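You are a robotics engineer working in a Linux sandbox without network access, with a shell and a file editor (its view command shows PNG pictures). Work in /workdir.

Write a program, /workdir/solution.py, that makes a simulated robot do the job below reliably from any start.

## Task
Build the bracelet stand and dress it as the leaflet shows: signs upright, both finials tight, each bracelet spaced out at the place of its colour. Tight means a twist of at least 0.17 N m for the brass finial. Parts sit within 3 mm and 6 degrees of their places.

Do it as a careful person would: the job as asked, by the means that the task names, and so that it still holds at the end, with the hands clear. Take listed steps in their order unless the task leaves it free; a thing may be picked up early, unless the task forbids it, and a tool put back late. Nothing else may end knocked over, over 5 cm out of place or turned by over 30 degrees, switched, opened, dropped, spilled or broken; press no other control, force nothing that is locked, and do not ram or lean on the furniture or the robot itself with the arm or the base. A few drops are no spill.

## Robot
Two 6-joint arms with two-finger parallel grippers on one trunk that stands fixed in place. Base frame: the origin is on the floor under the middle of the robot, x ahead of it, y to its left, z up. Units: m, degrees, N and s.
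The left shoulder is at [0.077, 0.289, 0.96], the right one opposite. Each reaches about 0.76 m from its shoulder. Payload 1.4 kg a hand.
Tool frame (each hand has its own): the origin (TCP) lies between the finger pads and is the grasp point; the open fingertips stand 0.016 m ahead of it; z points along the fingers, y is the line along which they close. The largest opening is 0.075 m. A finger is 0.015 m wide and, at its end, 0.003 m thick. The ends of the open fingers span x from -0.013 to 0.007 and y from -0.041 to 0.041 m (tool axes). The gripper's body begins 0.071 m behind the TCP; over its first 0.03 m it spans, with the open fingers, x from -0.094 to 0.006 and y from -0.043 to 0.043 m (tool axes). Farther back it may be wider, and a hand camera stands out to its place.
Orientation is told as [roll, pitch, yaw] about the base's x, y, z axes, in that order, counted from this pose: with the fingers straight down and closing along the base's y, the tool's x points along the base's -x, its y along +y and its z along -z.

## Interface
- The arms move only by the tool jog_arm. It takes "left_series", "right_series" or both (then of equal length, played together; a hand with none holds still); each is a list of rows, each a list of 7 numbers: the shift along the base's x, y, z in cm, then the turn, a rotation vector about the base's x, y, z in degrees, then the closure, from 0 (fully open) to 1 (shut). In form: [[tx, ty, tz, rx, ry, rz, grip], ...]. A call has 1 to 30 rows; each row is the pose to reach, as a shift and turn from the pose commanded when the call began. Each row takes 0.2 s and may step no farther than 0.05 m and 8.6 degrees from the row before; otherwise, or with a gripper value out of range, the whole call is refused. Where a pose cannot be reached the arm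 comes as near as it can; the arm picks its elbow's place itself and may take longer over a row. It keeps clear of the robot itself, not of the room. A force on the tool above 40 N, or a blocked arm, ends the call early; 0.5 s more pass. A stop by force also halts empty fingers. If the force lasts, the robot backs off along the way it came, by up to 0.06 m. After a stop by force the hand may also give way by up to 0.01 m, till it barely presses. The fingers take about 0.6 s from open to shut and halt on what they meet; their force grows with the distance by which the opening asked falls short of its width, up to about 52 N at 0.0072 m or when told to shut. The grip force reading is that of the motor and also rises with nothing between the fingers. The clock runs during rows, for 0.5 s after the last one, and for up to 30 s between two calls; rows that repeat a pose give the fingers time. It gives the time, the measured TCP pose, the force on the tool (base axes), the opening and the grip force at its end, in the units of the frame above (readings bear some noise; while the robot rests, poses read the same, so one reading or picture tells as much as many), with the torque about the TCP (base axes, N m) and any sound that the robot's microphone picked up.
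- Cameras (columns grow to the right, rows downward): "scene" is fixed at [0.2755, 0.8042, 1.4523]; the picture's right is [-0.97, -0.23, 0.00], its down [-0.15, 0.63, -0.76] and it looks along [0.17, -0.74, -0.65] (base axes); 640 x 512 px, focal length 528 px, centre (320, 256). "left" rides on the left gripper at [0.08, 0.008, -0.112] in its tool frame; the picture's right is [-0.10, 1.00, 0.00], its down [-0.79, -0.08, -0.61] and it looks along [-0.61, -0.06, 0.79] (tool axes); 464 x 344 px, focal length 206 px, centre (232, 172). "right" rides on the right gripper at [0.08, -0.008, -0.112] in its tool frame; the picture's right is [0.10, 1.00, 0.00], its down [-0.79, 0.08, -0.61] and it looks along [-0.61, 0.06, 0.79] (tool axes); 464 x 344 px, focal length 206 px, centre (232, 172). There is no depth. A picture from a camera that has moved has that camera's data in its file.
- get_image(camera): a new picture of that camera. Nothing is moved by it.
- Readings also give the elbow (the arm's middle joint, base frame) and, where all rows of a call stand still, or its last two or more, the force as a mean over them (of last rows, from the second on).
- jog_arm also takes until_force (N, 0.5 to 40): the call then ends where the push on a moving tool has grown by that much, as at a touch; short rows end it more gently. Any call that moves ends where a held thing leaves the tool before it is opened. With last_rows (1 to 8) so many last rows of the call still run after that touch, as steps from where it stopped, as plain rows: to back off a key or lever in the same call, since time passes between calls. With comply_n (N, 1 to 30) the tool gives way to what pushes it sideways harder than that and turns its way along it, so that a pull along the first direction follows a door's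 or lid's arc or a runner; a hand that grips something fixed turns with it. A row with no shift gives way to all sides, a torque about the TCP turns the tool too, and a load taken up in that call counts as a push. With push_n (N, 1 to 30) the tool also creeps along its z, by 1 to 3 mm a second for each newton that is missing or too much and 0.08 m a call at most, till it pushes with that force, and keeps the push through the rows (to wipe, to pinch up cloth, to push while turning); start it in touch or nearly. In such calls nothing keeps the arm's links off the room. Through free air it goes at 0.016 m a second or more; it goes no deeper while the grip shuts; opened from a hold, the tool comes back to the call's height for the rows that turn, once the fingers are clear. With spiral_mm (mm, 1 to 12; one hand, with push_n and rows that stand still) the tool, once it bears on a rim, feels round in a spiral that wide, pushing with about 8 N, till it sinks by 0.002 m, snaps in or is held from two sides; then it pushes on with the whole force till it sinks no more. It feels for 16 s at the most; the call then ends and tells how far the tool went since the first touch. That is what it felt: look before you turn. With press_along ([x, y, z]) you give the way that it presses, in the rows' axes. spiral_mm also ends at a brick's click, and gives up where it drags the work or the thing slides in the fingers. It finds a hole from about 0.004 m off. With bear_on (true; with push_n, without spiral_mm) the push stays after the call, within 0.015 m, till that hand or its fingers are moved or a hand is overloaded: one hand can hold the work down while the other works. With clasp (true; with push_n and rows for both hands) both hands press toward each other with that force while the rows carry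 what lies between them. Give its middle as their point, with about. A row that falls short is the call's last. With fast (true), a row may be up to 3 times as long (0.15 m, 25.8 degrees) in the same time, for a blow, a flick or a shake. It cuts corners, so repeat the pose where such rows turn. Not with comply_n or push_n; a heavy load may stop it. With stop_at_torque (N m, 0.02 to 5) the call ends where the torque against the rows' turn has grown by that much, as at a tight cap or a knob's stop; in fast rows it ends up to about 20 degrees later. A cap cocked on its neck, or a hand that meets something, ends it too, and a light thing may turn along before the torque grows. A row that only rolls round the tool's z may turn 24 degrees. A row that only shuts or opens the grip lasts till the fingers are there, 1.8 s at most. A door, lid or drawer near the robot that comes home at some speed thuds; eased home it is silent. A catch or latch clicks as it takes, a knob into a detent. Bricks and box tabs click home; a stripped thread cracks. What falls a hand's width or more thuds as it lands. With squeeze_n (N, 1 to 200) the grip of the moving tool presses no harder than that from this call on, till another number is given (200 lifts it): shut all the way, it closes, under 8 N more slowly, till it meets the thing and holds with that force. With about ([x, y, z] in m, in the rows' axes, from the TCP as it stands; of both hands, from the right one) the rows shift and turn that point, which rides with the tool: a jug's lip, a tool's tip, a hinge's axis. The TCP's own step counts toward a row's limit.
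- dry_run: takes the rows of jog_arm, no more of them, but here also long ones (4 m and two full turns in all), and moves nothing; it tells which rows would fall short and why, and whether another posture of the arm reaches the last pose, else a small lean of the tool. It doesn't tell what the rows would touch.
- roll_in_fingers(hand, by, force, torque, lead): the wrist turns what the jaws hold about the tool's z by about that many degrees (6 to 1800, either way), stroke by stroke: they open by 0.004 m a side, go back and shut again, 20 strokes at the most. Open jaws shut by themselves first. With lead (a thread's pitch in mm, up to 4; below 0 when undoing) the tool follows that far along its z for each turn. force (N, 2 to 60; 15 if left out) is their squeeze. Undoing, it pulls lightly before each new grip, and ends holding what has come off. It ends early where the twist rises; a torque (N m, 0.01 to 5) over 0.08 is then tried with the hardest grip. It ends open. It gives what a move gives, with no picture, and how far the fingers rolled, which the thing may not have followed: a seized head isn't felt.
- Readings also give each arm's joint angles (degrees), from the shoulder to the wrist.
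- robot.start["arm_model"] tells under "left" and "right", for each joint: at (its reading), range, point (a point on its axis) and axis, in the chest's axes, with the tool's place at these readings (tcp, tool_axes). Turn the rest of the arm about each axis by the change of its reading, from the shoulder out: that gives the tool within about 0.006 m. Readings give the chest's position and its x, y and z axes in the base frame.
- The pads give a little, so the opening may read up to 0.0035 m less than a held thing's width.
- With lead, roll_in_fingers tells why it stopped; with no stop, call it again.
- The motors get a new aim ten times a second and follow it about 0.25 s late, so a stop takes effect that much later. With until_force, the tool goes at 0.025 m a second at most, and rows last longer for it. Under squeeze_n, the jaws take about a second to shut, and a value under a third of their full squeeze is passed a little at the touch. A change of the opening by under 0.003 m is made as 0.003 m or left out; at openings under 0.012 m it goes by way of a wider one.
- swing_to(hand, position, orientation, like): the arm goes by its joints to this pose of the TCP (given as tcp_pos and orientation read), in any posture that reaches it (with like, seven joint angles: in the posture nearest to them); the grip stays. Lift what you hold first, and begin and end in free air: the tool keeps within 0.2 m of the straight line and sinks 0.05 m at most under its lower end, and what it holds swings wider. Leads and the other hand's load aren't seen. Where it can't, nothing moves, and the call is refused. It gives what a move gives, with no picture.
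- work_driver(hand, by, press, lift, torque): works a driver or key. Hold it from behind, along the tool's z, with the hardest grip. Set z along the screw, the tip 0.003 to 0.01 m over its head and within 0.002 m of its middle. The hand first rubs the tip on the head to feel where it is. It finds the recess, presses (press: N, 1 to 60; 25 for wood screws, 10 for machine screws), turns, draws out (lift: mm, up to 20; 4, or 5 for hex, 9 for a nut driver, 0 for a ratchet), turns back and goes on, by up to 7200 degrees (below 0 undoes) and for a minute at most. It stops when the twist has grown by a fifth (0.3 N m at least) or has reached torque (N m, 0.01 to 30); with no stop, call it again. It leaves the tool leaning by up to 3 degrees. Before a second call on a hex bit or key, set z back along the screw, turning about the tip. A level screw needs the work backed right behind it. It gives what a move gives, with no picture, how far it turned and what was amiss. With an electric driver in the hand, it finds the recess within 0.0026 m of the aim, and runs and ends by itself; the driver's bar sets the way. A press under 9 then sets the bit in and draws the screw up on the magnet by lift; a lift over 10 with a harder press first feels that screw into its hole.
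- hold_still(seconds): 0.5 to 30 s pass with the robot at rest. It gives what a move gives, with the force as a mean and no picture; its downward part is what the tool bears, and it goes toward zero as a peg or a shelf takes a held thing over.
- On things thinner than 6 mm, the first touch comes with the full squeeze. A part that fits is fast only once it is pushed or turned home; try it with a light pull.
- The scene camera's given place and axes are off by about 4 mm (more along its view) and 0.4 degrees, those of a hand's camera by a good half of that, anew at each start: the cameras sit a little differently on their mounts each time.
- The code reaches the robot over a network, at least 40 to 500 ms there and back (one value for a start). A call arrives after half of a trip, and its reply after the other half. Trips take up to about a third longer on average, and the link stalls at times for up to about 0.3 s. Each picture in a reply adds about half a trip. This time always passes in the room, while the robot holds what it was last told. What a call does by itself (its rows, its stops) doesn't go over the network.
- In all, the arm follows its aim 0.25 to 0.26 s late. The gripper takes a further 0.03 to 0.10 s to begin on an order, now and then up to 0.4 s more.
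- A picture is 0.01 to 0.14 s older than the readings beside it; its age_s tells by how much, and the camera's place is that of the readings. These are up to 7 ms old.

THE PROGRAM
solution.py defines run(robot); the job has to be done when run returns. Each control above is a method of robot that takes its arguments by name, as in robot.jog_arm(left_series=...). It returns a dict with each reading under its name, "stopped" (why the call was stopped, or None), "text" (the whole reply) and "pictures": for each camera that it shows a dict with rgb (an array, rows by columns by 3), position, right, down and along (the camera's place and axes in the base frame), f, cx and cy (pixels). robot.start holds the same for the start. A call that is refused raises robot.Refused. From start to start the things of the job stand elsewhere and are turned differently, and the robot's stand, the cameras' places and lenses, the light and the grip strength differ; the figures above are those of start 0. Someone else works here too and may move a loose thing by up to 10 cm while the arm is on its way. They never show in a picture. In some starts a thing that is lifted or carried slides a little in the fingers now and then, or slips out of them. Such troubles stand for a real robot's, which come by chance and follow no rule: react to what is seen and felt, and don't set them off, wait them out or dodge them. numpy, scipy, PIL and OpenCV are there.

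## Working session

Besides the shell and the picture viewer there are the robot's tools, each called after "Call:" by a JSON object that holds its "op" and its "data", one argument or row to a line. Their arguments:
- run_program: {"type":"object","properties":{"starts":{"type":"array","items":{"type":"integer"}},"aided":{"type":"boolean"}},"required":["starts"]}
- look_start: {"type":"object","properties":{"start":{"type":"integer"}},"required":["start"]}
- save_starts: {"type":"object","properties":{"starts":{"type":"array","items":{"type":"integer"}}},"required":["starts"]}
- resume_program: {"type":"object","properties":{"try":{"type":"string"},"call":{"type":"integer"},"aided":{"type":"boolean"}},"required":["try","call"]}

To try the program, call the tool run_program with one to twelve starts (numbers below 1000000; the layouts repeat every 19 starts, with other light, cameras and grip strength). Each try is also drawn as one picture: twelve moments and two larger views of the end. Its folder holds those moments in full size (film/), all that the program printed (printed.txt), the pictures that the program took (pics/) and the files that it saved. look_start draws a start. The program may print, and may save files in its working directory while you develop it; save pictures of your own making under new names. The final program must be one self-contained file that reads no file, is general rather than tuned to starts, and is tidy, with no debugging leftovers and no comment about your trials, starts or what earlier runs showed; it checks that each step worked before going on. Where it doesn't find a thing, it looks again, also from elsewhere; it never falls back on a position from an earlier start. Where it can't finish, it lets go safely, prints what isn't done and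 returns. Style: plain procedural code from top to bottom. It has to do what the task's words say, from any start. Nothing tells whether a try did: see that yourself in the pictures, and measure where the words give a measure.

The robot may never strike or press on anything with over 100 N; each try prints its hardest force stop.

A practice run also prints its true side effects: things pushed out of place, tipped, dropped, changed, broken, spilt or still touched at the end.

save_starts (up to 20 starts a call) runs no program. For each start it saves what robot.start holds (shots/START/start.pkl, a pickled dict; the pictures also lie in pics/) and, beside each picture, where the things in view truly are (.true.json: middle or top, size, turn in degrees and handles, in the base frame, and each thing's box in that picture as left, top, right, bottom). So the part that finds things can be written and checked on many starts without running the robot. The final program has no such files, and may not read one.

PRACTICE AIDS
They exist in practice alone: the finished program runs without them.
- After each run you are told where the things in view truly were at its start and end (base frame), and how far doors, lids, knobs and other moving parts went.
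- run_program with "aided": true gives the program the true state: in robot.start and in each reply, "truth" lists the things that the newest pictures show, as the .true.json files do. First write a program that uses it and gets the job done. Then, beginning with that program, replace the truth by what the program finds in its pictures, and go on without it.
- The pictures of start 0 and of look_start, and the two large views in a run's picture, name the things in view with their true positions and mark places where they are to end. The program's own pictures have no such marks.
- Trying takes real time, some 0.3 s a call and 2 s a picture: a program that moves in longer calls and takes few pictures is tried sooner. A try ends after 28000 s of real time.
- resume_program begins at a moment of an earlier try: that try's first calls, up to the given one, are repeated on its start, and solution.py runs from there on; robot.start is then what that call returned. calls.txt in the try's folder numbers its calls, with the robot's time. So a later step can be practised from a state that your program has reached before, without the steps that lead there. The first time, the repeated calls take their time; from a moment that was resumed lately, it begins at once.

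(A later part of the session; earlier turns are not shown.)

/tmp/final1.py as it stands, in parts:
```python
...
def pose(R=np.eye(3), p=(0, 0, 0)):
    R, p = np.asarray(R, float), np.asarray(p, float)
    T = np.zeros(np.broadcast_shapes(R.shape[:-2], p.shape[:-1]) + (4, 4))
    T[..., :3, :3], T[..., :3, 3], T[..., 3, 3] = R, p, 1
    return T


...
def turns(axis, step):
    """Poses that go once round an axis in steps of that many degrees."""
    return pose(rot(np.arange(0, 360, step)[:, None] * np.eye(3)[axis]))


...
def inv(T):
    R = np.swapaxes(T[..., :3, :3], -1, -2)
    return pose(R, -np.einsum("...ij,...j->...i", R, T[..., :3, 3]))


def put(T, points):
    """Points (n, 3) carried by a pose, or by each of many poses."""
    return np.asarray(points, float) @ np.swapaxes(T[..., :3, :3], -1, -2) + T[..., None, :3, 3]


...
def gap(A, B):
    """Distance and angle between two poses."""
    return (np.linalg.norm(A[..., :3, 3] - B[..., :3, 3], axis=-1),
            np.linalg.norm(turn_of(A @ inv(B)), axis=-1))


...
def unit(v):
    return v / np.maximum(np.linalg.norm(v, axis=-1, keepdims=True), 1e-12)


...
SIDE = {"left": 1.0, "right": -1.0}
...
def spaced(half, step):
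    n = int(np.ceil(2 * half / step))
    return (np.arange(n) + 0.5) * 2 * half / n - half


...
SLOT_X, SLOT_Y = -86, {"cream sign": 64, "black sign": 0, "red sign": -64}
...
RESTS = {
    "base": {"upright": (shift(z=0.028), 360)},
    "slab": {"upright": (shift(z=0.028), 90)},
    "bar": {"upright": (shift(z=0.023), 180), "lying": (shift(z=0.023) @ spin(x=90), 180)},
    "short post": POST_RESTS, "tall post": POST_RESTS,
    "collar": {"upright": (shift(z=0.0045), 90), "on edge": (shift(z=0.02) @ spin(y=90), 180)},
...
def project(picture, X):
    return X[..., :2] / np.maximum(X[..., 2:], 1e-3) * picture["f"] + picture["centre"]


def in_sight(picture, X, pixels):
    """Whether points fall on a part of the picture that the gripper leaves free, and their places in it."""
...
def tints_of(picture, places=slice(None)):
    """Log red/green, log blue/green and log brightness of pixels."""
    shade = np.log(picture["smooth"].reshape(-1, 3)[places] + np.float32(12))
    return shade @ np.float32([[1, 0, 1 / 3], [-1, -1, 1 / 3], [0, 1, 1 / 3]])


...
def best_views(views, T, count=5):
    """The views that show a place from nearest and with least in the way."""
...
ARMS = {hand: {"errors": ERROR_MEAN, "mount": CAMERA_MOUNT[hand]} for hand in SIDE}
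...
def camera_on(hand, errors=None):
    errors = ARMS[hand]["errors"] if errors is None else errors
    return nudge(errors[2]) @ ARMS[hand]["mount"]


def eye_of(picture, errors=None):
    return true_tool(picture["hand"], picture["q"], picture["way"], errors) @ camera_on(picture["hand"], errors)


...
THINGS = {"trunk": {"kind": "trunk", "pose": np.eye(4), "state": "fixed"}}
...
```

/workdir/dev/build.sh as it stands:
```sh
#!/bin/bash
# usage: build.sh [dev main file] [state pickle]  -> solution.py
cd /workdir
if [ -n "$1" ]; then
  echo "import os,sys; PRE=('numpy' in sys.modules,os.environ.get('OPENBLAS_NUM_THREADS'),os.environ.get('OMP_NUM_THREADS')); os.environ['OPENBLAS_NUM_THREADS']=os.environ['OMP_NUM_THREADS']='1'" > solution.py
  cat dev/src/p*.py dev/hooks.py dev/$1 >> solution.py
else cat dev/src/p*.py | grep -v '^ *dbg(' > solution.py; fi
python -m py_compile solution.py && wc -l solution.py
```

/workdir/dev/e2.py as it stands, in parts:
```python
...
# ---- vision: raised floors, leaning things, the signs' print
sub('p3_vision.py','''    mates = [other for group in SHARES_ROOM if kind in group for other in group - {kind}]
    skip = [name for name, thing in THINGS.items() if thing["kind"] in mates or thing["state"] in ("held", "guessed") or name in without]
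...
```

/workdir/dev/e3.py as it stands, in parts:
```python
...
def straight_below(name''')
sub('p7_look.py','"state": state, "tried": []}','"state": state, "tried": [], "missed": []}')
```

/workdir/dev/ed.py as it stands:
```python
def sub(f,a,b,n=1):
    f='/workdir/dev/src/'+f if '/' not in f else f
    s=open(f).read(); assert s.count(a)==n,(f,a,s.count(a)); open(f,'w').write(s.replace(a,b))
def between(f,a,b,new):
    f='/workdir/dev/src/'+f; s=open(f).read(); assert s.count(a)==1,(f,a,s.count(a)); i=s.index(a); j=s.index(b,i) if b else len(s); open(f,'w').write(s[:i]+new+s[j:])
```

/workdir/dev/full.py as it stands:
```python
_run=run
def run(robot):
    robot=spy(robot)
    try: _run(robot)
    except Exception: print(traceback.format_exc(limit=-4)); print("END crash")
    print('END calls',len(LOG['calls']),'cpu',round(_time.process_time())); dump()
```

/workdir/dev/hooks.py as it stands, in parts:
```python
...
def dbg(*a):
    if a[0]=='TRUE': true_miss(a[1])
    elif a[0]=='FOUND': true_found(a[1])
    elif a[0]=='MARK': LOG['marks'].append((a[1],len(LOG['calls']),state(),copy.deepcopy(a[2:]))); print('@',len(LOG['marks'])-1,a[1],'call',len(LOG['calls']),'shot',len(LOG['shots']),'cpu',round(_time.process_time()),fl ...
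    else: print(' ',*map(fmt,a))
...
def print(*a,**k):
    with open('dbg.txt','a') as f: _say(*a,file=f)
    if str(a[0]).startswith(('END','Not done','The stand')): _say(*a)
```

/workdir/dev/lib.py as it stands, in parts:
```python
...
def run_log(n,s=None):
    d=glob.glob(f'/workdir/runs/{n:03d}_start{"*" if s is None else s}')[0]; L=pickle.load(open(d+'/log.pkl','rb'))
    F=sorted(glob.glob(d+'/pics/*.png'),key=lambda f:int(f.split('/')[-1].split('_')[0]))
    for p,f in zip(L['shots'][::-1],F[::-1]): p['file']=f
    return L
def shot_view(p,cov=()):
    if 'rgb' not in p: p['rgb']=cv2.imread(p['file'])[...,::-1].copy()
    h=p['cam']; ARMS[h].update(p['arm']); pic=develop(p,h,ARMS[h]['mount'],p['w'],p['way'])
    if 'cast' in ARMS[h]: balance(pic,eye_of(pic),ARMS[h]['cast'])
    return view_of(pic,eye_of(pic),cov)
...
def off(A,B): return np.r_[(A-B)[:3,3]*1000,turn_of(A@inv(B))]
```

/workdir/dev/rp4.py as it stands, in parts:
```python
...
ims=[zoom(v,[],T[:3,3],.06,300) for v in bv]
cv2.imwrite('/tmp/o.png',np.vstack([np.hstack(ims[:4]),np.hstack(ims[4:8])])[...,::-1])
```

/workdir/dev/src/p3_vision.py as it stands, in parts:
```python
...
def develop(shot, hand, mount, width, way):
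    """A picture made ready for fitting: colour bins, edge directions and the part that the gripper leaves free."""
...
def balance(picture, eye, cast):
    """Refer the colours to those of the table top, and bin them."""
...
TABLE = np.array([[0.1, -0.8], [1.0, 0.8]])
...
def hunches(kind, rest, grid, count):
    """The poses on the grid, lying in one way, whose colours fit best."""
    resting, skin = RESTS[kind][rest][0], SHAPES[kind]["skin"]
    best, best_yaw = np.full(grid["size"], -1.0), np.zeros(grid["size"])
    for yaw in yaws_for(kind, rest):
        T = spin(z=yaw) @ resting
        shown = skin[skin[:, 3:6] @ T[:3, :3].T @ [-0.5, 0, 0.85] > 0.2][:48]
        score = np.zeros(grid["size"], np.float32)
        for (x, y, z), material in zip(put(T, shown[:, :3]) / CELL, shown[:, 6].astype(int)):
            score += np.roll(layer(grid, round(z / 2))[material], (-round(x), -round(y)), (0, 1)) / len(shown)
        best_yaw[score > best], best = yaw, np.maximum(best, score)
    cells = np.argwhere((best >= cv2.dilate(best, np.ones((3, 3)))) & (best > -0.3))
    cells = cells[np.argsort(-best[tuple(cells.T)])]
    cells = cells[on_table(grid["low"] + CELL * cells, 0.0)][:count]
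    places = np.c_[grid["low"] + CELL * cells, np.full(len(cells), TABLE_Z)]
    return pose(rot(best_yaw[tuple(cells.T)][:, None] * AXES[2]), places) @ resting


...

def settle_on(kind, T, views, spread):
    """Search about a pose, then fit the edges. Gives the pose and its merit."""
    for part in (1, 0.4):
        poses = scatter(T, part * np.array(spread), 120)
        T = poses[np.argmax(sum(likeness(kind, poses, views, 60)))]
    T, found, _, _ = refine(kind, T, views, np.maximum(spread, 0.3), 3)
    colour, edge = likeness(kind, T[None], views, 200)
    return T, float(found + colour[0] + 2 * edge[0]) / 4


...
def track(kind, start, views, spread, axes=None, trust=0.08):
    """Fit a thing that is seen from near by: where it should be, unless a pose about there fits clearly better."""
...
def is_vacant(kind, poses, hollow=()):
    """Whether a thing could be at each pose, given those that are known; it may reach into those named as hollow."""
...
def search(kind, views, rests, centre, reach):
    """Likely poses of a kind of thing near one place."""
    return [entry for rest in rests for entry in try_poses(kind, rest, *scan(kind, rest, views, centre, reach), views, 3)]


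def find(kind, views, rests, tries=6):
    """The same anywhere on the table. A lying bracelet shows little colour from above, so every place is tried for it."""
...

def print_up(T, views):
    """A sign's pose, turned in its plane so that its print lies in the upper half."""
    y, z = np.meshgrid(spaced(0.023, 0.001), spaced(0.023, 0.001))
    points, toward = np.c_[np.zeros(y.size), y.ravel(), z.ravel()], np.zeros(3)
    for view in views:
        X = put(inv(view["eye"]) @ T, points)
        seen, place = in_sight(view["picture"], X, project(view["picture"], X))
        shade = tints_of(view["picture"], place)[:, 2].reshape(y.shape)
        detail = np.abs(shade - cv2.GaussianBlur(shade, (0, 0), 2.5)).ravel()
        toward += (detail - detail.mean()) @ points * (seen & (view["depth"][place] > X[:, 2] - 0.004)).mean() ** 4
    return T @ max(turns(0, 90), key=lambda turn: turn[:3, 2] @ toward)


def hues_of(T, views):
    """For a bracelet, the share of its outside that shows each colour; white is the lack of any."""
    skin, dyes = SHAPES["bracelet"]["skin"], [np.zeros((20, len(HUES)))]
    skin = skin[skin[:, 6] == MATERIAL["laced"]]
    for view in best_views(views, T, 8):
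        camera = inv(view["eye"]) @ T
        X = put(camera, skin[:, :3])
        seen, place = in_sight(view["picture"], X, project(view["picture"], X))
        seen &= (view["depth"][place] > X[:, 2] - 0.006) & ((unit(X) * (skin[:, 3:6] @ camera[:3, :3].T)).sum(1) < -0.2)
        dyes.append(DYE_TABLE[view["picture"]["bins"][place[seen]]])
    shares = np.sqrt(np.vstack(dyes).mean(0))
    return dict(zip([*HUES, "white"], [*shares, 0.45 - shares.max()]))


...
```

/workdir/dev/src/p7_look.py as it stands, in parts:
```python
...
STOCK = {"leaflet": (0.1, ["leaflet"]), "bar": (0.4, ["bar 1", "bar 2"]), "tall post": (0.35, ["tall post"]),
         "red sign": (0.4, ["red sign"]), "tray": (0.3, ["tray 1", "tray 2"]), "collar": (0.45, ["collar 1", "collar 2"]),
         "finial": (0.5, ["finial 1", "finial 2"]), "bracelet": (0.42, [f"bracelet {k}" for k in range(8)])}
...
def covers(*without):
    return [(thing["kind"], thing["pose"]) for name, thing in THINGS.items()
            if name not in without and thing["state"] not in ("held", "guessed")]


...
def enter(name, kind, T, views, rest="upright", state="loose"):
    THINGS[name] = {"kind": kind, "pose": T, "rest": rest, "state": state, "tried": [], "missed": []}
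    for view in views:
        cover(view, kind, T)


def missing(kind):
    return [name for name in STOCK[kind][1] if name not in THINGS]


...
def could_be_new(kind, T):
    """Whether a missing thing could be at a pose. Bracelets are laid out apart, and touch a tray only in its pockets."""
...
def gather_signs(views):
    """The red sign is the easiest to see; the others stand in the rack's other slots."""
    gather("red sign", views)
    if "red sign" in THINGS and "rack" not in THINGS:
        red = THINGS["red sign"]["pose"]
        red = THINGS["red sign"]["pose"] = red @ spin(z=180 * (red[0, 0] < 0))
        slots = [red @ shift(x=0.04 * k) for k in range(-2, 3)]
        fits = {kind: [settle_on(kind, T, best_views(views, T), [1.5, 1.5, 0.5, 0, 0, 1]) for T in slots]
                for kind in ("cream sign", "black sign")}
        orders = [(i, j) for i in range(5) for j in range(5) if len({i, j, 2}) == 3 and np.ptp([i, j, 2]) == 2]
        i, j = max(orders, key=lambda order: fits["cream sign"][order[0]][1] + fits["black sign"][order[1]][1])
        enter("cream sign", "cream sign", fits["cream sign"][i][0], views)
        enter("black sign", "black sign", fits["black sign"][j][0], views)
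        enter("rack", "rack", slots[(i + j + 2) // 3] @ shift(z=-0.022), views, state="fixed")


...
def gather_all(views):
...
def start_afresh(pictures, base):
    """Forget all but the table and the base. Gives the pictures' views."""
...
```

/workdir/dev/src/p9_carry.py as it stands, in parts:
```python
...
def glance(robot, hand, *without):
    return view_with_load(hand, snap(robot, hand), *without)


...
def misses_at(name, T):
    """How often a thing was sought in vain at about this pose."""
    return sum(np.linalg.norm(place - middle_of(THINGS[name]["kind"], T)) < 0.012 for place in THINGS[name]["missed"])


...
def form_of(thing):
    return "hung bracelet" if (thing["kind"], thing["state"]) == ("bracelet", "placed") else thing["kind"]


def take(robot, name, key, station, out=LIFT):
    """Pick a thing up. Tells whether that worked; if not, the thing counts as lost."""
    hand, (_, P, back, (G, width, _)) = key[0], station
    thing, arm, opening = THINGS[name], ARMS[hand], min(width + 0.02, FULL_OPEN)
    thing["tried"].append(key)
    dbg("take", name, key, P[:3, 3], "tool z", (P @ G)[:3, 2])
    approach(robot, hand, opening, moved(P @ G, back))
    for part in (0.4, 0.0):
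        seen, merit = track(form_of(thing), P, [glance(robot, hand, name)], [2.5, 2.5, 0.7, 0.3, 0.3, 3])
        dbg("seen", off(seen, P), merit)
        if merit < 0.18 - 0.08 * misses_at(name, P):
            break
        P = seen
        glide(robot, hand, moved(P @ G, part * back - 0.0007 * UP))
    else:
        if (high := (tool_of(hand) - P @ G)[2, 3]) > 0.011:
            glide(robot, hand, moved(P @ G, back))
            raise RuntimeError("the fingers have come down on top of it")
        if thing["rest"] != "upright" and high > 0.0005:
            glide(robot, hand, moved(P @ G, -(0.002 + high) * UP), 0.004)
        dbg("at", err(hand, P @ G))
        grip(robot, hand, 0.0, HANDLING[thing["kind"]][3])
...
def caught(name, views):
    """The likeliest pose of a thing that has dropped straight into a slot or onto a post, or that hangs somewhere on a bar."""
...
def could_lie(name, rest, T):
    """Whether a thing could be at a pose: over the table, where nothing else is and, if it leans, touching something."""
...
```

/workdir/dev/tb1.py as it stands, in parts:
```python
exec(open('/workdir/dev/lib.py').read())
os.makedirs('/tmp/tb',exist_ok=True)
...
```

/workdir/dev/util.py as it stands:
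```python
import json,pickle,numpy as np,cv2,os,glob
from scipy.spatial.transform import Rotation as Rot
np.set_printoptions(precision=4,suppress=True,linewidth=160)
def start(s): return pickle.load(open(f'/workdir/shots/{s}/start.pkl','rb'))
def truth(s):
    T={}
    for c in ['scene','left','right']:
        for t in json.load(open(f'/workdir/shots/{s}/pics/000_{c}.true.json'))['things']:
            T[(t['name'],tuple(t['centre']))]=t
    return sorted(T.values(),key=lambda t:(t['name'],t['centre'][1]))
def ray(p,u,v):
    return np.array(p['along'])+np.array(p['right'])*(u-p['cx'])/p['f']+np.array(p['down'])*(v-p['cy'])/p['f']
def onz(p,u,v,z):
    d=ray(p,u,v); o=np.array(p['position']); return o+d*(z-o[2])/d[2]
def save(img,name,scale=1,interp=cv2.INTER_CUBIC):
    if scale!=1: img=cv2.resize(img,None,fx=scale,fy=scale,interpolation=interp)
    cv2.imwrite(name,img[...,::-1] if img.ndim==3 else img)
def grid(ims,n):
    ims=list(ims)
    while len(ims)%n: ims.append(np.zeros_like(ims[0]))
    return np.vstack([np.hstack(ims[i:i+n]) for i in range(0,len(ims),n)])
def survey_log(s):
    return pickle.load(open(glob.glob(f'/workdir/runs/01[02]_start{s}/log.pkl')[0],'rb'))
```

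```bash
cd /workdir/dev && export OMP_NUM_THREADS=1 OPENBLAS_NUM_THREADS=1 && sed -n 1,131p src/p8_plan.py; sed -n 156,220p src/p8_plan.py; python - <<'E'
import glob,re,numpy as np,collections
R=collections.defaultdict(list)
for f in sorted(glob.glob('/workdir/runs/06[3-9]_start*/dbg.txt')):
    kind=None
    for l in open(f):
        if l.startswith('  take'): kind=l.split('take ')[1].split(' (')[0] if 'sign' in l else None; tot=np.zeros(6); n=0
        elif l.startswith('  seen') and kind:
            tot+=np.array(l.split('[')[1].split(']')[0].split(),float); n+=1
            if n==2: R[kind].append(tot.copy())
for k,v in R.items(): v=np.abs(v); print(k,len(v),np.percentile(v,[50,90,100],axis=0).round(1)[:,[0,1,2,5]].tolist())
E
```

```text
# ---------------------------------------------------------------- choosing grasps

PAD = np.array([[-0.002, 0, 0.007]])
UP = np.array([0.0, 0.0, 1.0])
TILTS = range(-30, 51, 10)


def pinches(frame, x, low, tilts, width, cost=0.0):
    """Grasps from above in a frame of the thing, with the pads at x and the fingertips down to that height (mm)."""
    grasps = []
    for tilt in tilts:
        tool = downward(0, tilt)
        place = [x / 1000 - put(tool, PAD)[0, 0], 0, low / 1000 - put(tool, FINGER_POINTS[:24, :3])[:, 2].min()]
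        grasps.append((frame @ moved(tool, place), width / 1000, cost + 0.3 * (tilt / 50) ** 2))
    return grasps


def from_lying(x, low, width):
    """Grasps of a lying thing, at that place along it, with which it can also be held upright."""
    return pinches(spin(y=-90), x, low, (-35, -30), width, 0.3) + pinches(spin(y=90), -x, low, (45, 50), width, 0.3)


def along_lying(x, low, width):
    """Grasps of a lying thing by which it can be shifted or tipped."""
    return [grasp for end in (-1, 1) for grasp in pinches(spin(y=-90 * end), x * end, low, (-20, 0, 20, 35), width)]


# For each kind: the grasps (tool pose on the thing, width, cost) by which it is fitted, those by which it is only shifted,
# the turns that leave it alike, and the squeeze (N).
HANDLING = {
    **{sign: (pinches(spin(), 0, 4, TILTS, 54) + pinches(spin(), 0, 11, TILTS, 54, 0.3) + from_lying(15, -1.3, 54),
              along_lying(0, -1.3, 54)
              + [grasp for yaw in (90, -90) for grasp in pinches(spin(y=90) @ spin(z=yaw), 0, -1.3, (0, 25, 45), 54)],
              turns(2, 180), 200) for sign in SLOT_Y},
    **{post: (pinches(spin(), 0, shaft - 18, TILTS, 20) + from_lying(shaft - 14, -8, 20),
              along_lying(0.6 * shaft, -8, 20), turns(2, 90), 200) for post, shaft in SHAFT.items()},
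    "collar": (pinches(spin(), 0, -3.3, TILTS, 40) + pinches(spin(), -12, -3.3, (45, 50), 40),
               pinches(spin(y=-90), 0, 0, TILTS, 40) + pinches(spin(y=90), 0, 0, TILTS, 40), turns(2, 90), 200),
    "bar": (pinches(spin(), 0, -6, TILTS, 46),
            [grasp for roll in range(-40, 121, 20) for x in (-70, -34, 34, 70)
             for grasp in pinches(spin(x=roll), x, -10, (0, 25, 45), 44, abs(x) / 30)], turns(2, 180), 200),
    "finial": (pinches(spin(), 0, -9, TILTS, 24) + from_lying(2, -9, 24),
               along_lying(1, -9, 24) + pinches(spin(y=180), 0, -5, (-35, -20, 0, 20, 35, 50), 24), turns(2, 15), 200),
    "bracelet": (pinches(spin(), 0, -8, TILTS, 65) + pinches(spin(y=90), 0, -8.3, (-40, -35, -30, 0, 20, 35, 45, 50), 65),
                 [grasp for yaw in (90, -90) for grasp in pinches(shift(z=0.0305) @ spin(z=yaw), 0, -7, (-20, 0, 20), 19.5, 1)]
                 + [grasp for y in (-0.031, 0.031) for grasp in pinches(shift(y=y) @ spin(y=90), 0, -4, (-30, -15, 0, 20, 40), 6, 1)],
                 np.vstack([turns(0, 15), spin(z=180) @ turns(0, 15)]), 20),
}
# The ways in which a kind is put down on the table, if not just upright, and how unsteady each is.
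PARKED = {"bracelet": {"lying": 0, "upright": 1}, "finial": {"upright": 0, "lying": 1},
          **dict.fromkeys(SHAFT, {"lying": 0, "standing": 0.5}), **dict.fromkeys(SLOT_Y, {"lying": 0})}
HOLDERS = ["rack", "holder", "tray 1", "tray 2"]
LIFT = 0.04 * UP


def grasps_of(name, fitting=False):
    """The grasps of a thing by (hand, number); all, or only those by which it is fitted. Those that were tried cost more."""
    grasps = sum(HANDLING[THINGS[name]["kind"]][:2 - fitting], [])
    return {(hand, g): (hold, width, price + THINGS[name]["tried"].count((hand, g)) / 2)
            for hand in SIDE for g, (hold, width, price) in enumerate(grasps)}


def line(poses, step, count):
    """For each pose, poses along a straight way that begins there."""
    return moved(poses[..., None, :, :], np.linspace(0, 1, count)[:, None] * np.asarray(step)[..., None, :])


def stations(name, P, grasps, out=LIFT, spare=0.02, close=HOLDERS, give=0.0):
    """Those of the grasps by which a thing can be held at a pose and moved free by the shift out, and with which the hand
    can come or go with the fingers open by the spare width. To press, the arm is aimed lower by its give.
    Fingers that move along a bracelet's axis may drag it, which costs more.
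    Gives for each its cost, the thing's pose, the empty hand's shift and the grasp."""
    thing, alike, best = THINGS[name], HANDLING[THINGS[name]["kind"]][2], {}
    close, count = [name, "table", *close], int(np.linalg.norm(out) / 0.02) + 2
    THINGS[name] = {**thing, "pose": P, "state": "loose"}
    for (hand, g), (hold, width, price) in grasps.items():
        poses, opening = P @ alike, min(width + spare, FULL_OPEN)
        T = poses @ hold
        poses = poses[np.isfinite(strain(joints_for(hand, T))) & (T[:, 2, 2] < -0.2) & on_table(put(T, PAD)[:, 0], 0.012)]
        if len(poses):
            poses = poses[arm_room(hand, joints_for(hand, poses @ hold), opening, (), close) > 0.003]
        if len(poses) and give:
            poses = poses[arm_room(hand, joints_for(hand, moved(poses @ hold, -give * UP)), width, ["table", *THINGS]) > 0.003]
        if not len(poses):
            continue
        T = poses @ hold
        up = unit(UP - T[:, 2:3, 1] * T[:, :3, 1])
        backs = 0.07 * np.stack([-T[:, :3, 2], unit(up - T[:, :3, 2]), up], 1)
        carried, empty = joints_for(hand, line(T, out, count)), joints_for(hand, line(T[:, None], backs, 5))
        drag = 20 * np.abs(backs[..., :2] @ P[:2, 0]) * (thing["kind"] == "bracelet")
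        costs = strain(carried).max(-1)[:, None] + 0.3 * strain(empty).max(-1) + drag + price
        k, b = np.unravel_index(np.argsort(costs, None)[:min(12, np.isfinite(costs).sum())], costs.shape)
        room = np.minimum(arm_room(hand, carried[k], width, [name], close).min(-1), arm_room(hand, empty[k, b], opening, (), close).min(-1))
        totals = costs[k, b] + np.maximum(0.02 - room, 0) * 60
        if (room > 0.003).any():
            pick = np.argmin(np.where(room > 0.003, totals, np.inf))
            best[hand, g] = (totals[pick], poses[k[pick]], backs[k[pick], b[pick]], (hold, width, price))
    THINGS[name] = thing
    return best


def supports(name):
    """The holders, and whatever a thing lies on or against."""
    others = [other for other in THINGS if other != name]
    touches = lambda other: thing_room(THINGS[name]["kind"], THINGS[name]["pose"], ["table", *set(THINGS) - {other}]) < 0.003
    return HOLDERS + list(filter(touches, others))


def picks_of(name, grasps):
    """The stations at which a thing can be picked up where it is."""
    return stations(name, THINGS[name]["pose"], grasps, close=supports(name))


def stations_later(name, P, grasps, rows):
    """The stations at a pose once the whole stand is built where these plan rows end."""
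    base = THINGS["base"]
    THINGS["base"] = {**base, "kind": "stand", "pose": on_plan(rows[-1])}
    found = stations(name, P, grasps)
    THINGS["base"] = base
    return found


def cheapest(first, second):
    """The (hand, grasp) that serves best at two stations, and its cost."""
    costs = [(key, first[key][0] + second[key][0]) for key in first if key in second]
    return min(costs, key=lambda entry: entry[1], default=(None, np.inf))


def usable(found):
def askew(kind, P, limit):
    """Poses from which a thing drops into about this one: just above the table, and tipped by up to that many degrees."""
    axes = [axis for axis in P[:3, :3].T if abs(axis[2]) < 0.5]
    poses = [turned(P, part * limit * axis, middle_of(kind, P)) for part in (0.5, -0.5, 1, -1) for axis in axes]
    poses = [moved(T, (TABLE_Z + RANDOM.uniform(0.004, 0.014) - put(T, SHAPES[kind]["edges"][:, :3])[:, 2].min()) * UP) for T in poses]
    return [T for T in poses if middle_of(kind, T)[2] < middle_of(kind, P)[2] + 0.04]


def plan_parking(name, picks, wanted, keep_clear):
    """A spot where a thing can be put with one of the grasps that pick it up, and be taken with one of the wanted ones.
    If need be it is let go askew, or only brought to lie in another way. Gives the (hand, grasp), the station
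    at that spot and the way it then lies, which is None if it has to drop into it."""
    thing, spots = THINGS[name], free_spots(name, keep_clear)
    for limit, final, count in ((0, True, 200), (34, True, 100), (34, False, 60), (90, False, 60)):
        plans = []
        for k, (rest, P) in enumerate([spot for spot in spots if final or thing["state"] == "held" or spot[0] != thing["rest"]][:count]):
            takes = stations_later(name, P, usable(wanted), keep_clear) if final else {}
            for T in [] if final and not takes else askew(thing["kind"], P, limit) if limit else [P]:
                if puts := stations(name, T, usable(picks)):
                    key, cost = cheapest(picks, puts)
                    cost += k / 40 + gap(T, P)[1] / 20 + (cheapest(takes, wanted)[1] if final else 0)
                    plans.append((cost, key, puts[key], None if limit else rest))
                    break
            if len(plans) == 5:
                break
        if plans:
            return min(plans, key=lambda plan: plan[0])[1:]
    raise RuntimeError("no spot to put the " + name)


# ---------------------------------------------------------------- the stand as the leaflet shows it

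SOCKET_DEPTH, SLOT_DEPTH = 22, 22
# A bracelet hangs this much below the middle of its bar.
SAG = 0.0073 * UP
POSTS = list(SOCKET_X)
# Bracelets in the leaflet's order: the post whose bar they hang on, and how far to the left of it (mm).
BRACELETS = {"yellow": ("short post", -45), "teal": ("short post", 45), "purple": ("short post", -90), "orange": ("short post", 90),
             "white": ("tall post", -45), "red": ("tall post", 45), "blue": ("tall post", -90), "green": ("tall post", 90)}


def leaflet_steps():
    """The leaflet's steps, one for each part: the kind or name that is fitted, the kind that takes it, its pose on the base,
    how deep it goes in or on, and the shift (in the base's axes) that takes it well off."""
    top = {post: SHAFT[post] - SOCKET_DEPTH for post in POSTS}
    rows = [(sign, "base", [SLOT_X, SLOT_Y[sign], 27 - SLOT_DEPTH], 0, SLOT_DEPTH, 12 * UP)
            for sign in ("black sign", "red sign", "cream sign")]
    rows += [(post, "base", [SOCKET_X[post], 0, -SOCKET_DEPTH], 0, SOCKET_DEPTH, 12 * UP) for post in POSTS[::-1]]
    rows += [("collar", post, [SOCKET_X[post], 0, 4.5], 0, top[post], (TENON + STUD + 10) * UP) for post in POSTS[::-1]]
    rows += [("bar", post, [SOCKET_X[post], 0, top[post] + HUB / 2], 90, TENON, (STUD + 10) * UP) for post in POSTS]
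    rows += [("finial", "bar", [SOCKET_X[post], 0, top[post] + HUB + 11], 0, TENON + STUD - HUB, 10 * UP) for post in POSTS[::-1]]
    rows += [(colour + " bracelet", "bar", [SOCKET_X[post], y, top[post] + HUB / 2 - 1000 * SAG[2]], 90, 0,
              (np.sign(y) * 150 - y) * AXES[1]) for colour, (post, y) in BRACELETS.items()]
    posts = lambda mate, x: None if mate == "base" else POSTS[list(SOCKET_X.values()).index(x)]
    return [{"part": part, "family": part.split()[-1], "mate": mate, "post": posts(mate, place[0]),
             "place": moved(spin(z=yaw), np.array(place) / 1000), "depth": depth / 1000, "out": (depth * UP + clear) / 1000,
             "by": None, "passed": 0, "tries": 0, "attempt": 0, "turns": 0.0, "resisted": 0}
            for part, mate, place, yaw, depth, clear in rows]
black sign 48 [[0.6, 0.6, 0.2, 0.4], [1.3, 1.3, 0.4, 1.3], [2.0, 2.0, 0.4, 1.7]]
red sign 48 [[0.6, 0.4, 0.2, 0.3], [1.5, 1.1, 0.5, 1.3], [2.4, 2.1, 0.6, 1.7]]
cream sign 47 [[0.5, 0.6, 0.1, 0.3], [1.1, 1.7, 0.2, 1.1], [1.6, 3.6, 0.4, 3.0]]
```

```bash
cd /workdir/dev && export OMP_NUM_THREADS=1 OPENBLAS_NUM_THREADS=1 && rm -f /tmp/o.png && cat > /tmp/pr.py <<'E'
exec(open('/workdir/dev/lib.py').read())
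def faces(T,views):
    y, z = np.meshgrid(spaced(0.024, 0.001), spaced(0.024, 0.001)); out=[]
    for view in views:
        side=np.sign((inv(T)@view['eye'])[0,3]); points=np.c_[np.full(y.size,.002*side), y.ravel(), z.ravel()]
        X = put(inv(view["eye"]) @ T, points); u=project(view["picture"], X)
        seen, place = in_sight(view["picture"], X, u); seen&=view["depth"][place] > X[:, 2] - 0.004
        shade = tints_of(view["picture"], place)[:, 2].reshape(y.shape); out.append((shade,seen.reshape(y.shape),abs(unit((inv(T)@view['eye'])[:3,3])[0])))
    return out
def strokes(T,views):
    marks,counts=np.zeros(4),np.full(4,.3)
    for shade,seen,facing in faces(T,views):
        for k in range(4):
            s,v=np.rot90(shade,k),np.rot90(seen,k); d=np.abs(s-cv2.blur(s,(7,1)))*v; band=np.s_[27:41,4:44]; rest=np.s_[6:20,4:44]
            w=v[band].mean()**4*facing; marks[k]+=w*(d[band].mean()-d[rest].sum()/max(v[rest].sum(),100)); counts[k]+=w
    return marks/counts
rows=[]
for n,s in ((69,146),(55,13),(57,8)):
    L=run_log(n,s)
    for k,m in enumerate(L['marks']):
        t=m[2]['things']['cream sign']
        if m[0]!='step cream sign' and not m[0].startswith('step tall'): continue
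    seenp=[]
    for i,p in enumerate(L['shots']):
        t=p.get('things',{}).get('cream sign')
        if t and t['state']!='held' and all(gap(t['pose'],T)[0]>.004 for T in seenp):
            seenp.append(t['pose']); T=t['pose']
            cov=[(x['kind'],x['pose']) for nn,x in p['things'].items() if nn!='cream sign' and x['state'] not in('held','guessed')]
            V=best_views([shot_view(q,cov) for q in L['shots'][max(i-8,62):i+6]],T)
            print(n,s,i,t['rest'],t['state'],T[:3,3].round(3),strokes(T,V).round(3),flush=True)
            ims=[np.clip(128+(f[0]-np.median(f[0]))*200,0,255).astype(np.uint8)[::-1] for f in faces(T,V)]; ims+= [np.zeros((48,48),np.uint8)]*(5-len(ims))
            rows.append(cv2.resize(np.hstack(ims),None,fx=2,fy=2))
while len(rows)%2: rows.append(0*rows[0])
h=len(rows)//2; cv2.imwrite('/tmp/o.png',np.hstack([np.vstack(rows[:h]),np.zeros((96*h,20),np.uint8),np.vstack(rows[h:])]))
E
python /tmp/pr.py
```

```text
69 146 61 upright loose [ 0.562 -0.14   0.773] [ 0.09  -0.01  -0.073 -0.013]
69 146 120 lying guessed [0.325 0.339 0.742] [0. 0. 0. 0.]
69 146 132 leaning guessed [0.335 0.348 0.746] [-0.  0. -0.  0.]
69 146 191 lying guessed [0.654 0.238 0.742] [ 0. -0.  0. -0.]
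69 146 194 leaning guessed [0.661 0.199 0.759] [-0.008  0.003  0.008 -0.003]
69 146 244 lying guessed [0.326 0.459 0.742] [0. 0. 0. 0.]
69 146 268 lying guessed [0.325 0.379 0.742] [0. 0. 0. 0.]
55 13 0 upright loose [ 0.563 -0.144  0.773] [0. 0. 0. 0.]
55 13 21 leaning loose [ 0.542 -0.14   0.742] [0. 0. 0. 0.]
55 13 28 leaning loose [ 0.547 -0.146  0.746] [0. 0. 0. 0.]
55 13 29 leaning guessed [ 0.478 -0.186  0.746] [0. 0. 0. 0.]
57 8 0 upright loose [ 0.566 -0.195  0.773] [0. 0. 0. 0.]
57 8 28 None guessed [ 0.398 -0.4    0.769] [0. 0. 0. 0.]
57 8 34 lying loose [ 0.4   -0.401  0.742] [0. 0. 0. 0.]
57 8 40 lying loose [ 0.498 -0.424  0.742] [0. 0. 0. 0.]
57 8 44 lying loose [ 0.524 -0.426  0.742] [0. 0. 0. 0.]
57 8 48 lying placed [0.375 0.085 0.773] [0. 0. 0. 0.]
57 8 50 lying placed [0.286 0.085 0.773] [0. 0. 0. 0.]
```

```bash
cd /workdir/dev && export OMP_NUM_THREADS=1 OPENBLAS_NUM_THREADS=1 && rm -f /tmp/o.png && sed -i 's/max(i-8,62)/max(i-8,62*(n==69))/' /tmp/pr.py && python /tmp/pr.py
```

```text
69 146 61 upright loose [ 0.562 -0.14   0.773] [ 0.09  -0.01  -0.073 -0.013]
69 146 120 lying guessed [0.325 0.339 0.742] [0. 0. 0. 0.]
69 146 132 leaning guessed [0.335 0.348 0.746] [-0.  0. -0.  0.]
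69 146 191 lying guessed [0.654 0.238 0.742] [ 0. -0.  0. -0.]
69 146 194 leaning guessed [0.661 0.199 0.759] [-0.008  0.003  0.008 -0.003]
69 146 244 lying guessed [0.326 0.459 0.742] [0. 0. 0. 0.]
69 146 268 lying guessed [0.325 0.379 0.742] [0. 0. 0. 0.]
55 13 0 upright loose [ 0.563 -0.144  0.773] [ 0.148 -0.001 -0.1   -0.02 ]
55 13 21 leaning loose [ 0.542 -0.14   0.742] [0. 0. 0. 0.]
55 13 28 leaning loose [ 0.547 -0.146  0.746] [ 0. -0.  0. -0.]
55 13 29 leaning guessed [ 0.478 -0.186  0.746] [-0.001 -0.001  0.001  0.001]
57 8 0 upright loose [ 0.566 -0.195  0.773] [0. 0. 0. 0.]
57 8 28 None guessed [ 0.398 -0.4    0.769] [ 0.042  0.017 -0.04  -0.016]
57 8 34 lying loose [ 0.4   -0.401  0.742] [ 0.17  -0.01  -0.171  0.005]
57 8 40 lying loose [ 0.498 -0.424  0.742] [ 0.071  0.025 -0.073 -0.022]
57 8 44 lying loose [ 0.524 -0.426  0.742] [ 0.099 -0.006 -0.104  0.006]
57 8 48 lying placed [0.375 0.085 0.773] [ 0.081 -0.019 -0.003 -0.02 ]
57 8 50 lying placed [0.286 0.085 0.773] [ 0.053 -0.    -0.    -0.024]
```

```bash
cd /workdir/dev && export OMP_NUM_THREADS=1 OPENBLAS_NUM_THREADS=1 && grep -n "print_up\|hunches(" src/*.py && python - <<'E'
from ed import *
between('p3_vision.py','def print_up(T, views):','def hues_of(T, views):','''def lettering(T, views):
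    """How much more the shade changes along the upper lines of a sign at this pose than along the lower ones."""
    y, z = np.meshgrid(spaced(0.024, 0.001), spaced(0.024, 0.001))
    marks, count, upper, lower = 0.0, 0.3, (np.abs(y) < 0.02) & (np.abs(z - 0.01) < 0.007), (np.abs(y) < 0.02) & (np.abs(z + 0.011) < 0.007)
    for view in views:
        facing = unit((inv(T) @ view["eye"])[:3, 3])[0]
        X = put(inv(view["eye"]) @ T, np.c_[np.full(y.size, 0.002 * np.sign(facing)), y.ravel(), z.ravel()])
        seen, place = in_sight(view["picture"], X, project(view["picture"], X))
        seen = (seen & (view["depth"][place] > X[:, 2] - 0.004)).reshape(y.shape)
        shade = tints_of(view["picture"], place)[:, 2].reshape(y.shape)
        strokes, weight = np.abs(shade - cv2.blur(shade, (7, 1))) * seen, seen[upper].mean() ** 4 * abs(facing)
        marks, count = marks + weight * (strokes[upper].mean() - strokes[lower].sum() / max(seen[lower].sum(), 100)), count + weight
    return marks / count


''')
E
cat > /tmp/pr2.py <<'E'
exec(open('/workdir/dev/lib.py').read())
import collections; R=collections.defaultdict(list)
for d in sorted(glob.glob('/workdir/runs/06[7-9]_start*'))+sorted(glob.glob('/workdir/runs/05[4-9]_start*')):
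    n,s=int(d.split('/')[-1][:3]),int(d.split('start')[-1])
    try: L=run_log(n,s)
    except Exception: continue
    for name in SLOT_Y:
        seenp=[]
        for i,p in enumerate(L['shots']):
            t=p.get('things',{}).get(name)
            if t and (n>60 and 61<i<80 or n<60 and t['rest'] in('lying','leaning') and t['state']=='loose') and t['state']!='held' and all(gap(t['pose'],T)[0]>.02 for T in seenp):
                seenp.append(t['pose']); T=t['pose']
                cov=[(x['kind'],x['pose']) for nn,x in p['things'].items() if nn!=name and x['state'] not in('held','guessed')]
                V=best_views([shot_view(q,cov) for q in L['shots'][(20 if n>60 and t['state']=='loose' else max(i-6,0)):i+2]],T)
                m=np.array([lettering(T@k,V) for k in turns(0,90)])
                if n<60: print(n,s,name,t['rest'],m.round(3))
                else: R[name,t['state']].append(m)
for k,v in R.items(): v=np.array(v); print(k,len(v),'up',np.percentile(v[:,0],[0,10,50]).round(3),'wrong turn wins',(v.argmax(1)>0).sum(),'rival max',v[:,1:].max().round(3))
E
timeout 560 python /tmp/pr2.py
```

```text
src/p3_vision.py:262:def hunches(kind, rest, grid, count):
src/p3_vision.py:404:        poses = hunches(kind, rest, grid, 300)
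src/p3_vision.py:426:def print_up(T, views):
src/p4_calib.py:66:    poses = hunches("slab", "upright", chart(views, (0.1, -0.5), (0.85, 0.55)), 20)
src/p9_carry.py:291:        T = print_up(T, near)
55 13 cream sign leaning [0. 0. 0. 0.]
57 8 cream sign lying [ 0.133  0.    -0.13  -0.005]
57 8 cream sign lying [ 0.084  0.013 -0.104 -0.015]
57 8 cream sign lying [ 0.051 -0.007 -0.053  0.007]
('cream sign', 'loose') 21 up [0.011 0.037 0.074] wrong turn wins 0 rival max 0.011
('black sign', 'loose') 21 up [0.002 0.024 0.085] wrong turn wins 0 rival max 0.011
('black sign', 'placed') 17 up [-0.006  0.004  0.042] wrong turn wins 1 rival max 0.005
('red sign', 'loose') 21 up [0.012 0.023 0.064] wrong turn wins 0 rival max 0.013
('red sign', 'placed') 16 up [-0.018 -0.013  0.   ] wrong turn wins 4 rival max 0.005
('cream sign', 'placed') 11 up [-0.002 -0.002  0.016] wrong turn wins 1 rival max -0.001
```

```bash
cd /workdir/dev && export OMP_NUM_THREADS=1 OPENBLAS_NUM_THREADS=1 && rm -f /tmp/o.png && cat > /tmp/pr3.py <<'E'
exec(open('/tmp/pr.py').read().split('rows=[]')[0])
rows=[]
for n,s in ((69,145),(69,143),(68,135),(68,134)):
    L=run_log(n,s); r=[]
    for i,p in enumerate(L['shots'][:100]):
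        if p.get('held') in SLOT_Y and len(r)<6:
            v=shot_view(p); T=v['eye']@inv(camera_on(p['cam']))@p['hold']
            f=faces(T,[v])[0]; r.append(cv2.resize(np.clip(128+(f[0]-np.median(f[0]))*150,0,255).astype(np.uint8)[::-1],None,fx=4,fy=4)); print(p['held'],np.array([lettering(T@k,[v]) for k in turns(0,90)]).round(3))
    rows.append(np.hstack(r))
cv2.imwrite('/tmp/o.png',np.vstack(rows))
E
python /tmp/pr3.py
```

```text
black sign [ 0.218  0.034 -0.219 -0.029]
black sign [ 0.234  0.042 -0.237 -0.036]
black sign [ 0.223  0.037 -0.226 -0.036]
black sign [ 0.217  0.038 -0.217 -0.035]
red sign [ 0.201 -0.004 -0.219  0.011]
red sign [ 0.236 -0.001 -0.236  0.008]
cream sign [ 0.218  0.007 -0.22  -0.012]
cream sign [ 0.207  0.015 -0.207 -0.02 ]
black sign [ 0.272  0.041 -0.275 -0.03 ]
black sign [ 0.276  0.051 -0.277 -0.042]
red sign [ 0.24  -0.007 -0.249  0.011]
red sign [ 0.271 -0.007 -0.271  0.013]
cream sign [ 0.283  0.02  -0.288 -0.026]
cream sign [ 0.289  0.017 -0.289 -0.027]
black sign [ 0.149  0.013 -0.146 -0.011]
black sign [ 0.151  0.011 -0.151 -0.012]
red sign [ 0.126  0.001 -0.133  0.   ]
red sign [ 0.129  0.    -0.13   0.002]
cream sign [ 0.1    0.003 -0.099 -0.005]
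cream sign [ 0.096  0.    -0.095 -0.002]Traceback (most recent call last):
  File "/tmp/pr3.py", line 10, in <module>
    cv2.imwrite('/tmp/o.png',np.vstack(rows))
                             ~~~~~~~~~^^^^^^
    return _nx.concatenate(arrs, 0, dtype=dtype, casting=casting)
           ~~~~~~~~~~~~~~~^^^^^^^^^^^^^^^^^^^^^^^^^^^^^^^^^^^^^^^
ValueError: all the input array dimensions except for the concatenation axis must match exactly, but along dimension 1, the array at index 0 has size 384 and the array at index 1 has size 1152
```

```bash
cd /workdir/dev && export OMP_NUM_THREADS=1 OPENBLAS_NUM_THREADS=1 && python - <<'E'
from ed import *
between('p3_vision.py','def lettering(T, views):','def hues_of(T, views):','')
sub('p3_vision.py','''def settle_on(kind, T, views, spread):
    """Search about a pose, then fit the edges. Gives the pose and its merit."""
''','''def lettering(T, views):
    """How much more the shade changes along the upper lines of a sign at this pose than along the lower ones."""
    y, z = np.meshgrid(spaced(0.02, 0.001), spaced(0.018, 0.001))
    marks, count, upper, lower = 0.0, 0.3, z > 0.003, z < -0.004
    for view in views:
        facing = unit((inv(T) @ view["eye"])[:3, 3])[0]
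        X = put(inv(view["eye"]) @ T, np.c_[np.full(y.size, 0.002 * np.sign(facing)), y.ravel(), z.ravel()])
        seen, place = in_sight(view["picture"], X, project(view["picture"], X))
        seen = (seen & (view["depth"][place] > X[:, 2] - 0.004)).reshape(y.shape)
        shade = tints_of(view["picture"], place)[:, 2].reshape(y.shape)
        strokes, weight = np.abs(shade - cv2.blur(shade, (7, 1))) * seen, seen[upper].mean() ** 4 * abs(facing)
        marks, count = marks + weight * (strokes[upper].mean() - strokes[lower].sum() / max(seen[lower].sum(), 100)), count + weight
    return marks / count


def print_up(T, views):
    """A sign's pose, turned in its plane so that its print lies in the upper half."""
    return max(T @ turns(0, 90), key=lambda turned_pose: lettering(turned_pose, views))


def settle_on(kind, T, views, spread):
    """Search about a pose, then fit the edges. Gives the pose and its merit.
    The cream sign is as pale as the table, so it also has to show its print."""
''')
sub('p3_vision.py','''    return T, float(found + colour[0] + 2 * edge[0]) / 4
''','''    blank = max(0.25 - 8 * lettering(print_up(T, views), views), 0) if kind == "cream sign" else 0
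    return T, float((found + colour[0] + 2 * edge[0]) / 4 - blank)
''')
sub('p3_vision.py','(best > -0.3))','(best > -0.5))')
sub('p3_vision.py','''        poses = hunches(kind, rest, grid, 300)
''','''        poses = hunches(kind, rest, grid, 3000)
        poses = poses[is_vacant(kind, poses)][:300]
''')
sub('p7_look.py','''enter("cream sign", "cream sign", fits["cream sign"][i][0], views)''','''enter("cream sign", "cream sign", slots[i], views)''')
sub('p9_carry.py','''    """Pick a thing up. Tells whether that worked; if not, the thing counts as lost."""
''','''    """Pick a thing up. Tells whether that worked; if not, the thing counts as lost.
    A sign that stands in the rack is taken where its slot is, even if it hardly shows against the table."""
''')
sub('p9_carry.py','''    for part in (0.4, 0.0):
        seen, merit = track(form_of(thing), P, [glance(robot, hand, name)], [2.5, 2.5, 0.7, 0.3, 0.3, 3])
        dbg("seen", off(seen, P), merit)
        if merit < 0.18 - 0.08 * misses_at(name, P):
            break
        P = seen
''','''    racked = name in SLOT_Y and thing["rest"] == "upright" and not misses_at(name, P)
    for part in (0.4, 0.0):
        seen, merit = track(form_of(thing), P, [glance(robot, hand, name)], [2.5, 2.5, 0.7, 0.3, 0.3, 3])
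        dbg("seen", off(seen, P), merit)
        if merit < 0.18 - 0.08 * misses_at(name, P) and not racked:
            break
        P = P if racked and merit < 0.33 else seen
''')
E
cat > /tmp/t146.py <<'E'
exec(open('/workdir/dev/lib.py').read())
L=run_log(69,146); st=L['marks'][7][2]; THINGS.clear(); THINGS.update(st['things']); TABLE[:]=st['table']
V=[shot_view(q,covers()) for q in L['shots'][76:82]]
c=np.r_[.562,-.14,.76]
F=search('cream sign',V,RESTS['cream sign'],c,.13)+[caught('cream sign',V)]
for m,r,T in sorted(F,key=lambda e:-e[0]): print(round(m,2),r,T[:3,3].round(3),could_lie('cream sign',r,T))
V+=[shot_view(q,covers()) for q in L['shots'][82:117]]
F=find('cream sign',V,RESTS['cream sign']); print()
for m,r,T in sorted(F,key=lambda e:-e[0]): print(round(m,2),r,T[:3,3].round(3),could_lie('cream sign',r,T))
T=pose(p=[.562,-.1435,.773]); print(track('cream sign',T,V[:3],[3,3,.7,.3,.3,4],trust=.02), settle_on('cream sign',T,best_views(V,T),[1,1,1,0,0,1]))
E
python /tmp/t146.py; sed -n 2,4p rp6.py >/dev/null; cat > rp7.py <<'E'
exec(open('/workdir/dev/lib.py').read())
_accept=accept
def accept(kind,found,views,extra=0.):
    before=set(THINGS); r=_accept(kind,found,views,extra)
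    ms=[[m for m,_,T in found if T is THINGS[n]['pose']][0] for n in sorted(set(THINGS)-before)]
    rest=[m for m,_,T in found if could_be_new(kind,T)]
    if ms: O.append('%s %.2f/%.2f'%(kind[:4],min(ms),max(rest,default=0)))
    return r
for a in sys.argv[1:]:
    n,s=map(int,a.split(':')); L=run_log(n,s); cnt=62
    st=L['marks'][0][2] if L['marks'] else {'things':L['shots'][62]['things'],'arms':{h:[q for q in L['shots'][62:] if q['cam']==h][0]['arm'] for h in SIDE}}
    if L['marks']: cnt=min(cnt,len([p for p in L['shots'] if p['call']<L['marks'][0][1]]))
    for h in SIDE: ARMS[h].update(st['arms'][h])
    P=[]
    for p in L['shots'][:cnt]:
        p=dict(p,rgb=cv2.imread(p['file'])[...,::-1].copy()); h=p['cam']; P.append(develop(p,h,ARMS[h]['mount'],p['w'],p['way'])); balance(P[-1],eye_of(P[-1]),ARMS[h]['cast'])
    O=[]; t0=time.process_time(); V=start_afresh(P,st['things']['base']['pose']); gather_all(V); o=[]
    for n,t in THINGS.items():
        if n in('trunk','base','unknown'): continue
        e=min(np.linalg.norm((t['pose']-w['pose'])[:2,3])*1000 for w in st['things'].values() if w['kind']==t['kind'])
        if e>(25 if n=='leaflet' else 3): o.append('%s %.0fmm'%(n,e))
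    print(a,'%.0fs'%(time.process_time()-t0),' '.join(O),'|',o,[n for k in STOCK for n in missing(k)],flush=True)
E
(python rp7.py 69:144 69:145 69:142 68:137 68:135 > /tmp/a.txt & python rp7.py 69:146 69:136 69:141 69:143 68:134 > /tmp/b.txt; wait); cat /tmp/a.txt /tmp/b.txt
```

```text
0.4 caught [ 0.562 -0.143  0.773] True
0.33 upright [ 0.56  -0.143  0.774] True
0.18 lying [ 0.527 -0.024  0.742] True
0.12 lying [ 0.447 -0.082  0.742] True
0.09 lying [ 0.591 -0.14   0.742] True
0.05 upright [ 0.439 -0.136  0.769] True
-0.03 upright [ 0.561 -0.038  0.804] True

0.34 lying [0.325 0.329 0.742] True
0.32 lying [0.324 0.366 0.742] True
0.26 upright [0.725 0.304 0.774] True
0.22 upright [0.719 0.192 0.774] True
0.15 upright [0.718 0.148 0.774] True
0.12 lying [ 0.542 -0.135  0.742] True
0.09 upright [0.719 0.256 0.773] True
-0.0 upright [ 0.289 -0.189  0.768] True
-0.01 upright [0.725 0.226 0.772] True
-0.03 lying [0.34  0.329 0.742] True
-0.05 lying [0.266 0.227 0.742] True
-0.1 lying [ 0.327 -0.05   0.742] True
(array([[ 0.9999, -0.0105, -0.0004,  0.5608],
       [ 0.0105,  0.9999,  0.    , -0.1435],
       [ 0.0004, -0.    ,  1.    ,  0.7729],
       [ 0.    ,  0.    ,  0.    ,  1.    ]]), np.float64(0.3773500011792558)) (array([[ 0.9999, -0.0104, -0.0005,  0.5611],
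       [ 0.0104,  0.9999, -0.0002, -0.1433],
       [ 0.0005,  0.0001,  1.    ,  0.7726],
       [ 0.    ,  0.    ,  0.    ,  1.    ]]), 0.4019577172466503)
69:144 40s leaf 0.57/0.00 tall 0.59/0.02 bar 0.59/0.00 red  0.63/0.24 brac 0.57/0.31 tray 0.51/0.00 coll 0.55/0.00 fini 0.63/0.00 | ['tray 2 535mm'] []
69:145 40s leaf 0.47/0.00 tall 0.45/0.11 bar 0.61/0.00 red  0.52/0.00 brac 0.54/0.45 tray 0.61/0.00 coll 0.55/0.08 fini 0.66/0.00 | [] []
69:142 37s leaf 0.56/0.00 tall 0.51/0.23 bar 0.62/-0.04 red  0.48/0.00 brac 0.53/0.33 tray 0.66/0.00 brac 0.51/0.16 coll 0.62/0.00 fini 0.67/0.00 | [] []
68:137 38s leaf 0.59/0.00 tall 0.45/0.23 bar 0.64/0.24 red  0.54/0.23 brac 0.57/0.49 tray 0.43/0.00 brac 0.54/0.13 coll 0.59/0.00 fini 0.70/0.00 | [] []
68:135 33s leaf 0.57/0.00 tall 0.42/0.17 bar 0.63/0.11 red  0.53/0.00 brac 0.56/0.34 tray 0.57/0.00 coll 0.62/0.00 fini 0.72/0.00 | [] []
69:146 41s leaf 0.52/0.00 tall 0.48/0.20 bar 0.56/0.10 red  0.58/0.16 brac 0.55/0.23 tray 0.66/0.00 coll 0.58/0.00 fini 0.62/0.04 | ['cream sign 3mm'] []
69:136 40s leaf 0.54/0.00 tall 0.42/0.16 bar 0.66/0.00 red  0.47/0.00 brac 0.58/0.19 tray 0.52/0.00 coll 0.57/0.00 fini 0.67/0.00 | ['cream sign 5mm'] []
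69:141 38s leaf 0.61/0.00 tall 0.62/0.20 bar 0.65/0.05 red  0.53/0.15 brac 0.54/0.41 tray 0.55/0.00 brac 0.49/0.14 coll 0.61/0.00 fini 0.64/0.00 | [] []
69:143 38s leaf 0.46/0.00 tall 0.49/0.32 bar 0.69/0.09 red  0.64/0.35 brac 0.58/0.18 tray 0.71/0.00 coll 0.69/0.00 fini 0.69/0.00 | [] []
68:134 34s leaf 0.65/0.00 tall 0.56/0.33 bar 0.64/0.00 red  0.48/0.00 brac 0.56/0.31 tray 0.62/0.00 coll 0.57/0.00 fini 0.64/0.00 | [] []
```

```bash
cd /workdir/dev && ./build.sh && cp ../solution.py /tmp/final1.py && python unused.py /tmp/final1.py; ./build.sh full.py
```

```text
2798 solution.py
max line 140 0
2947 solution.py
```

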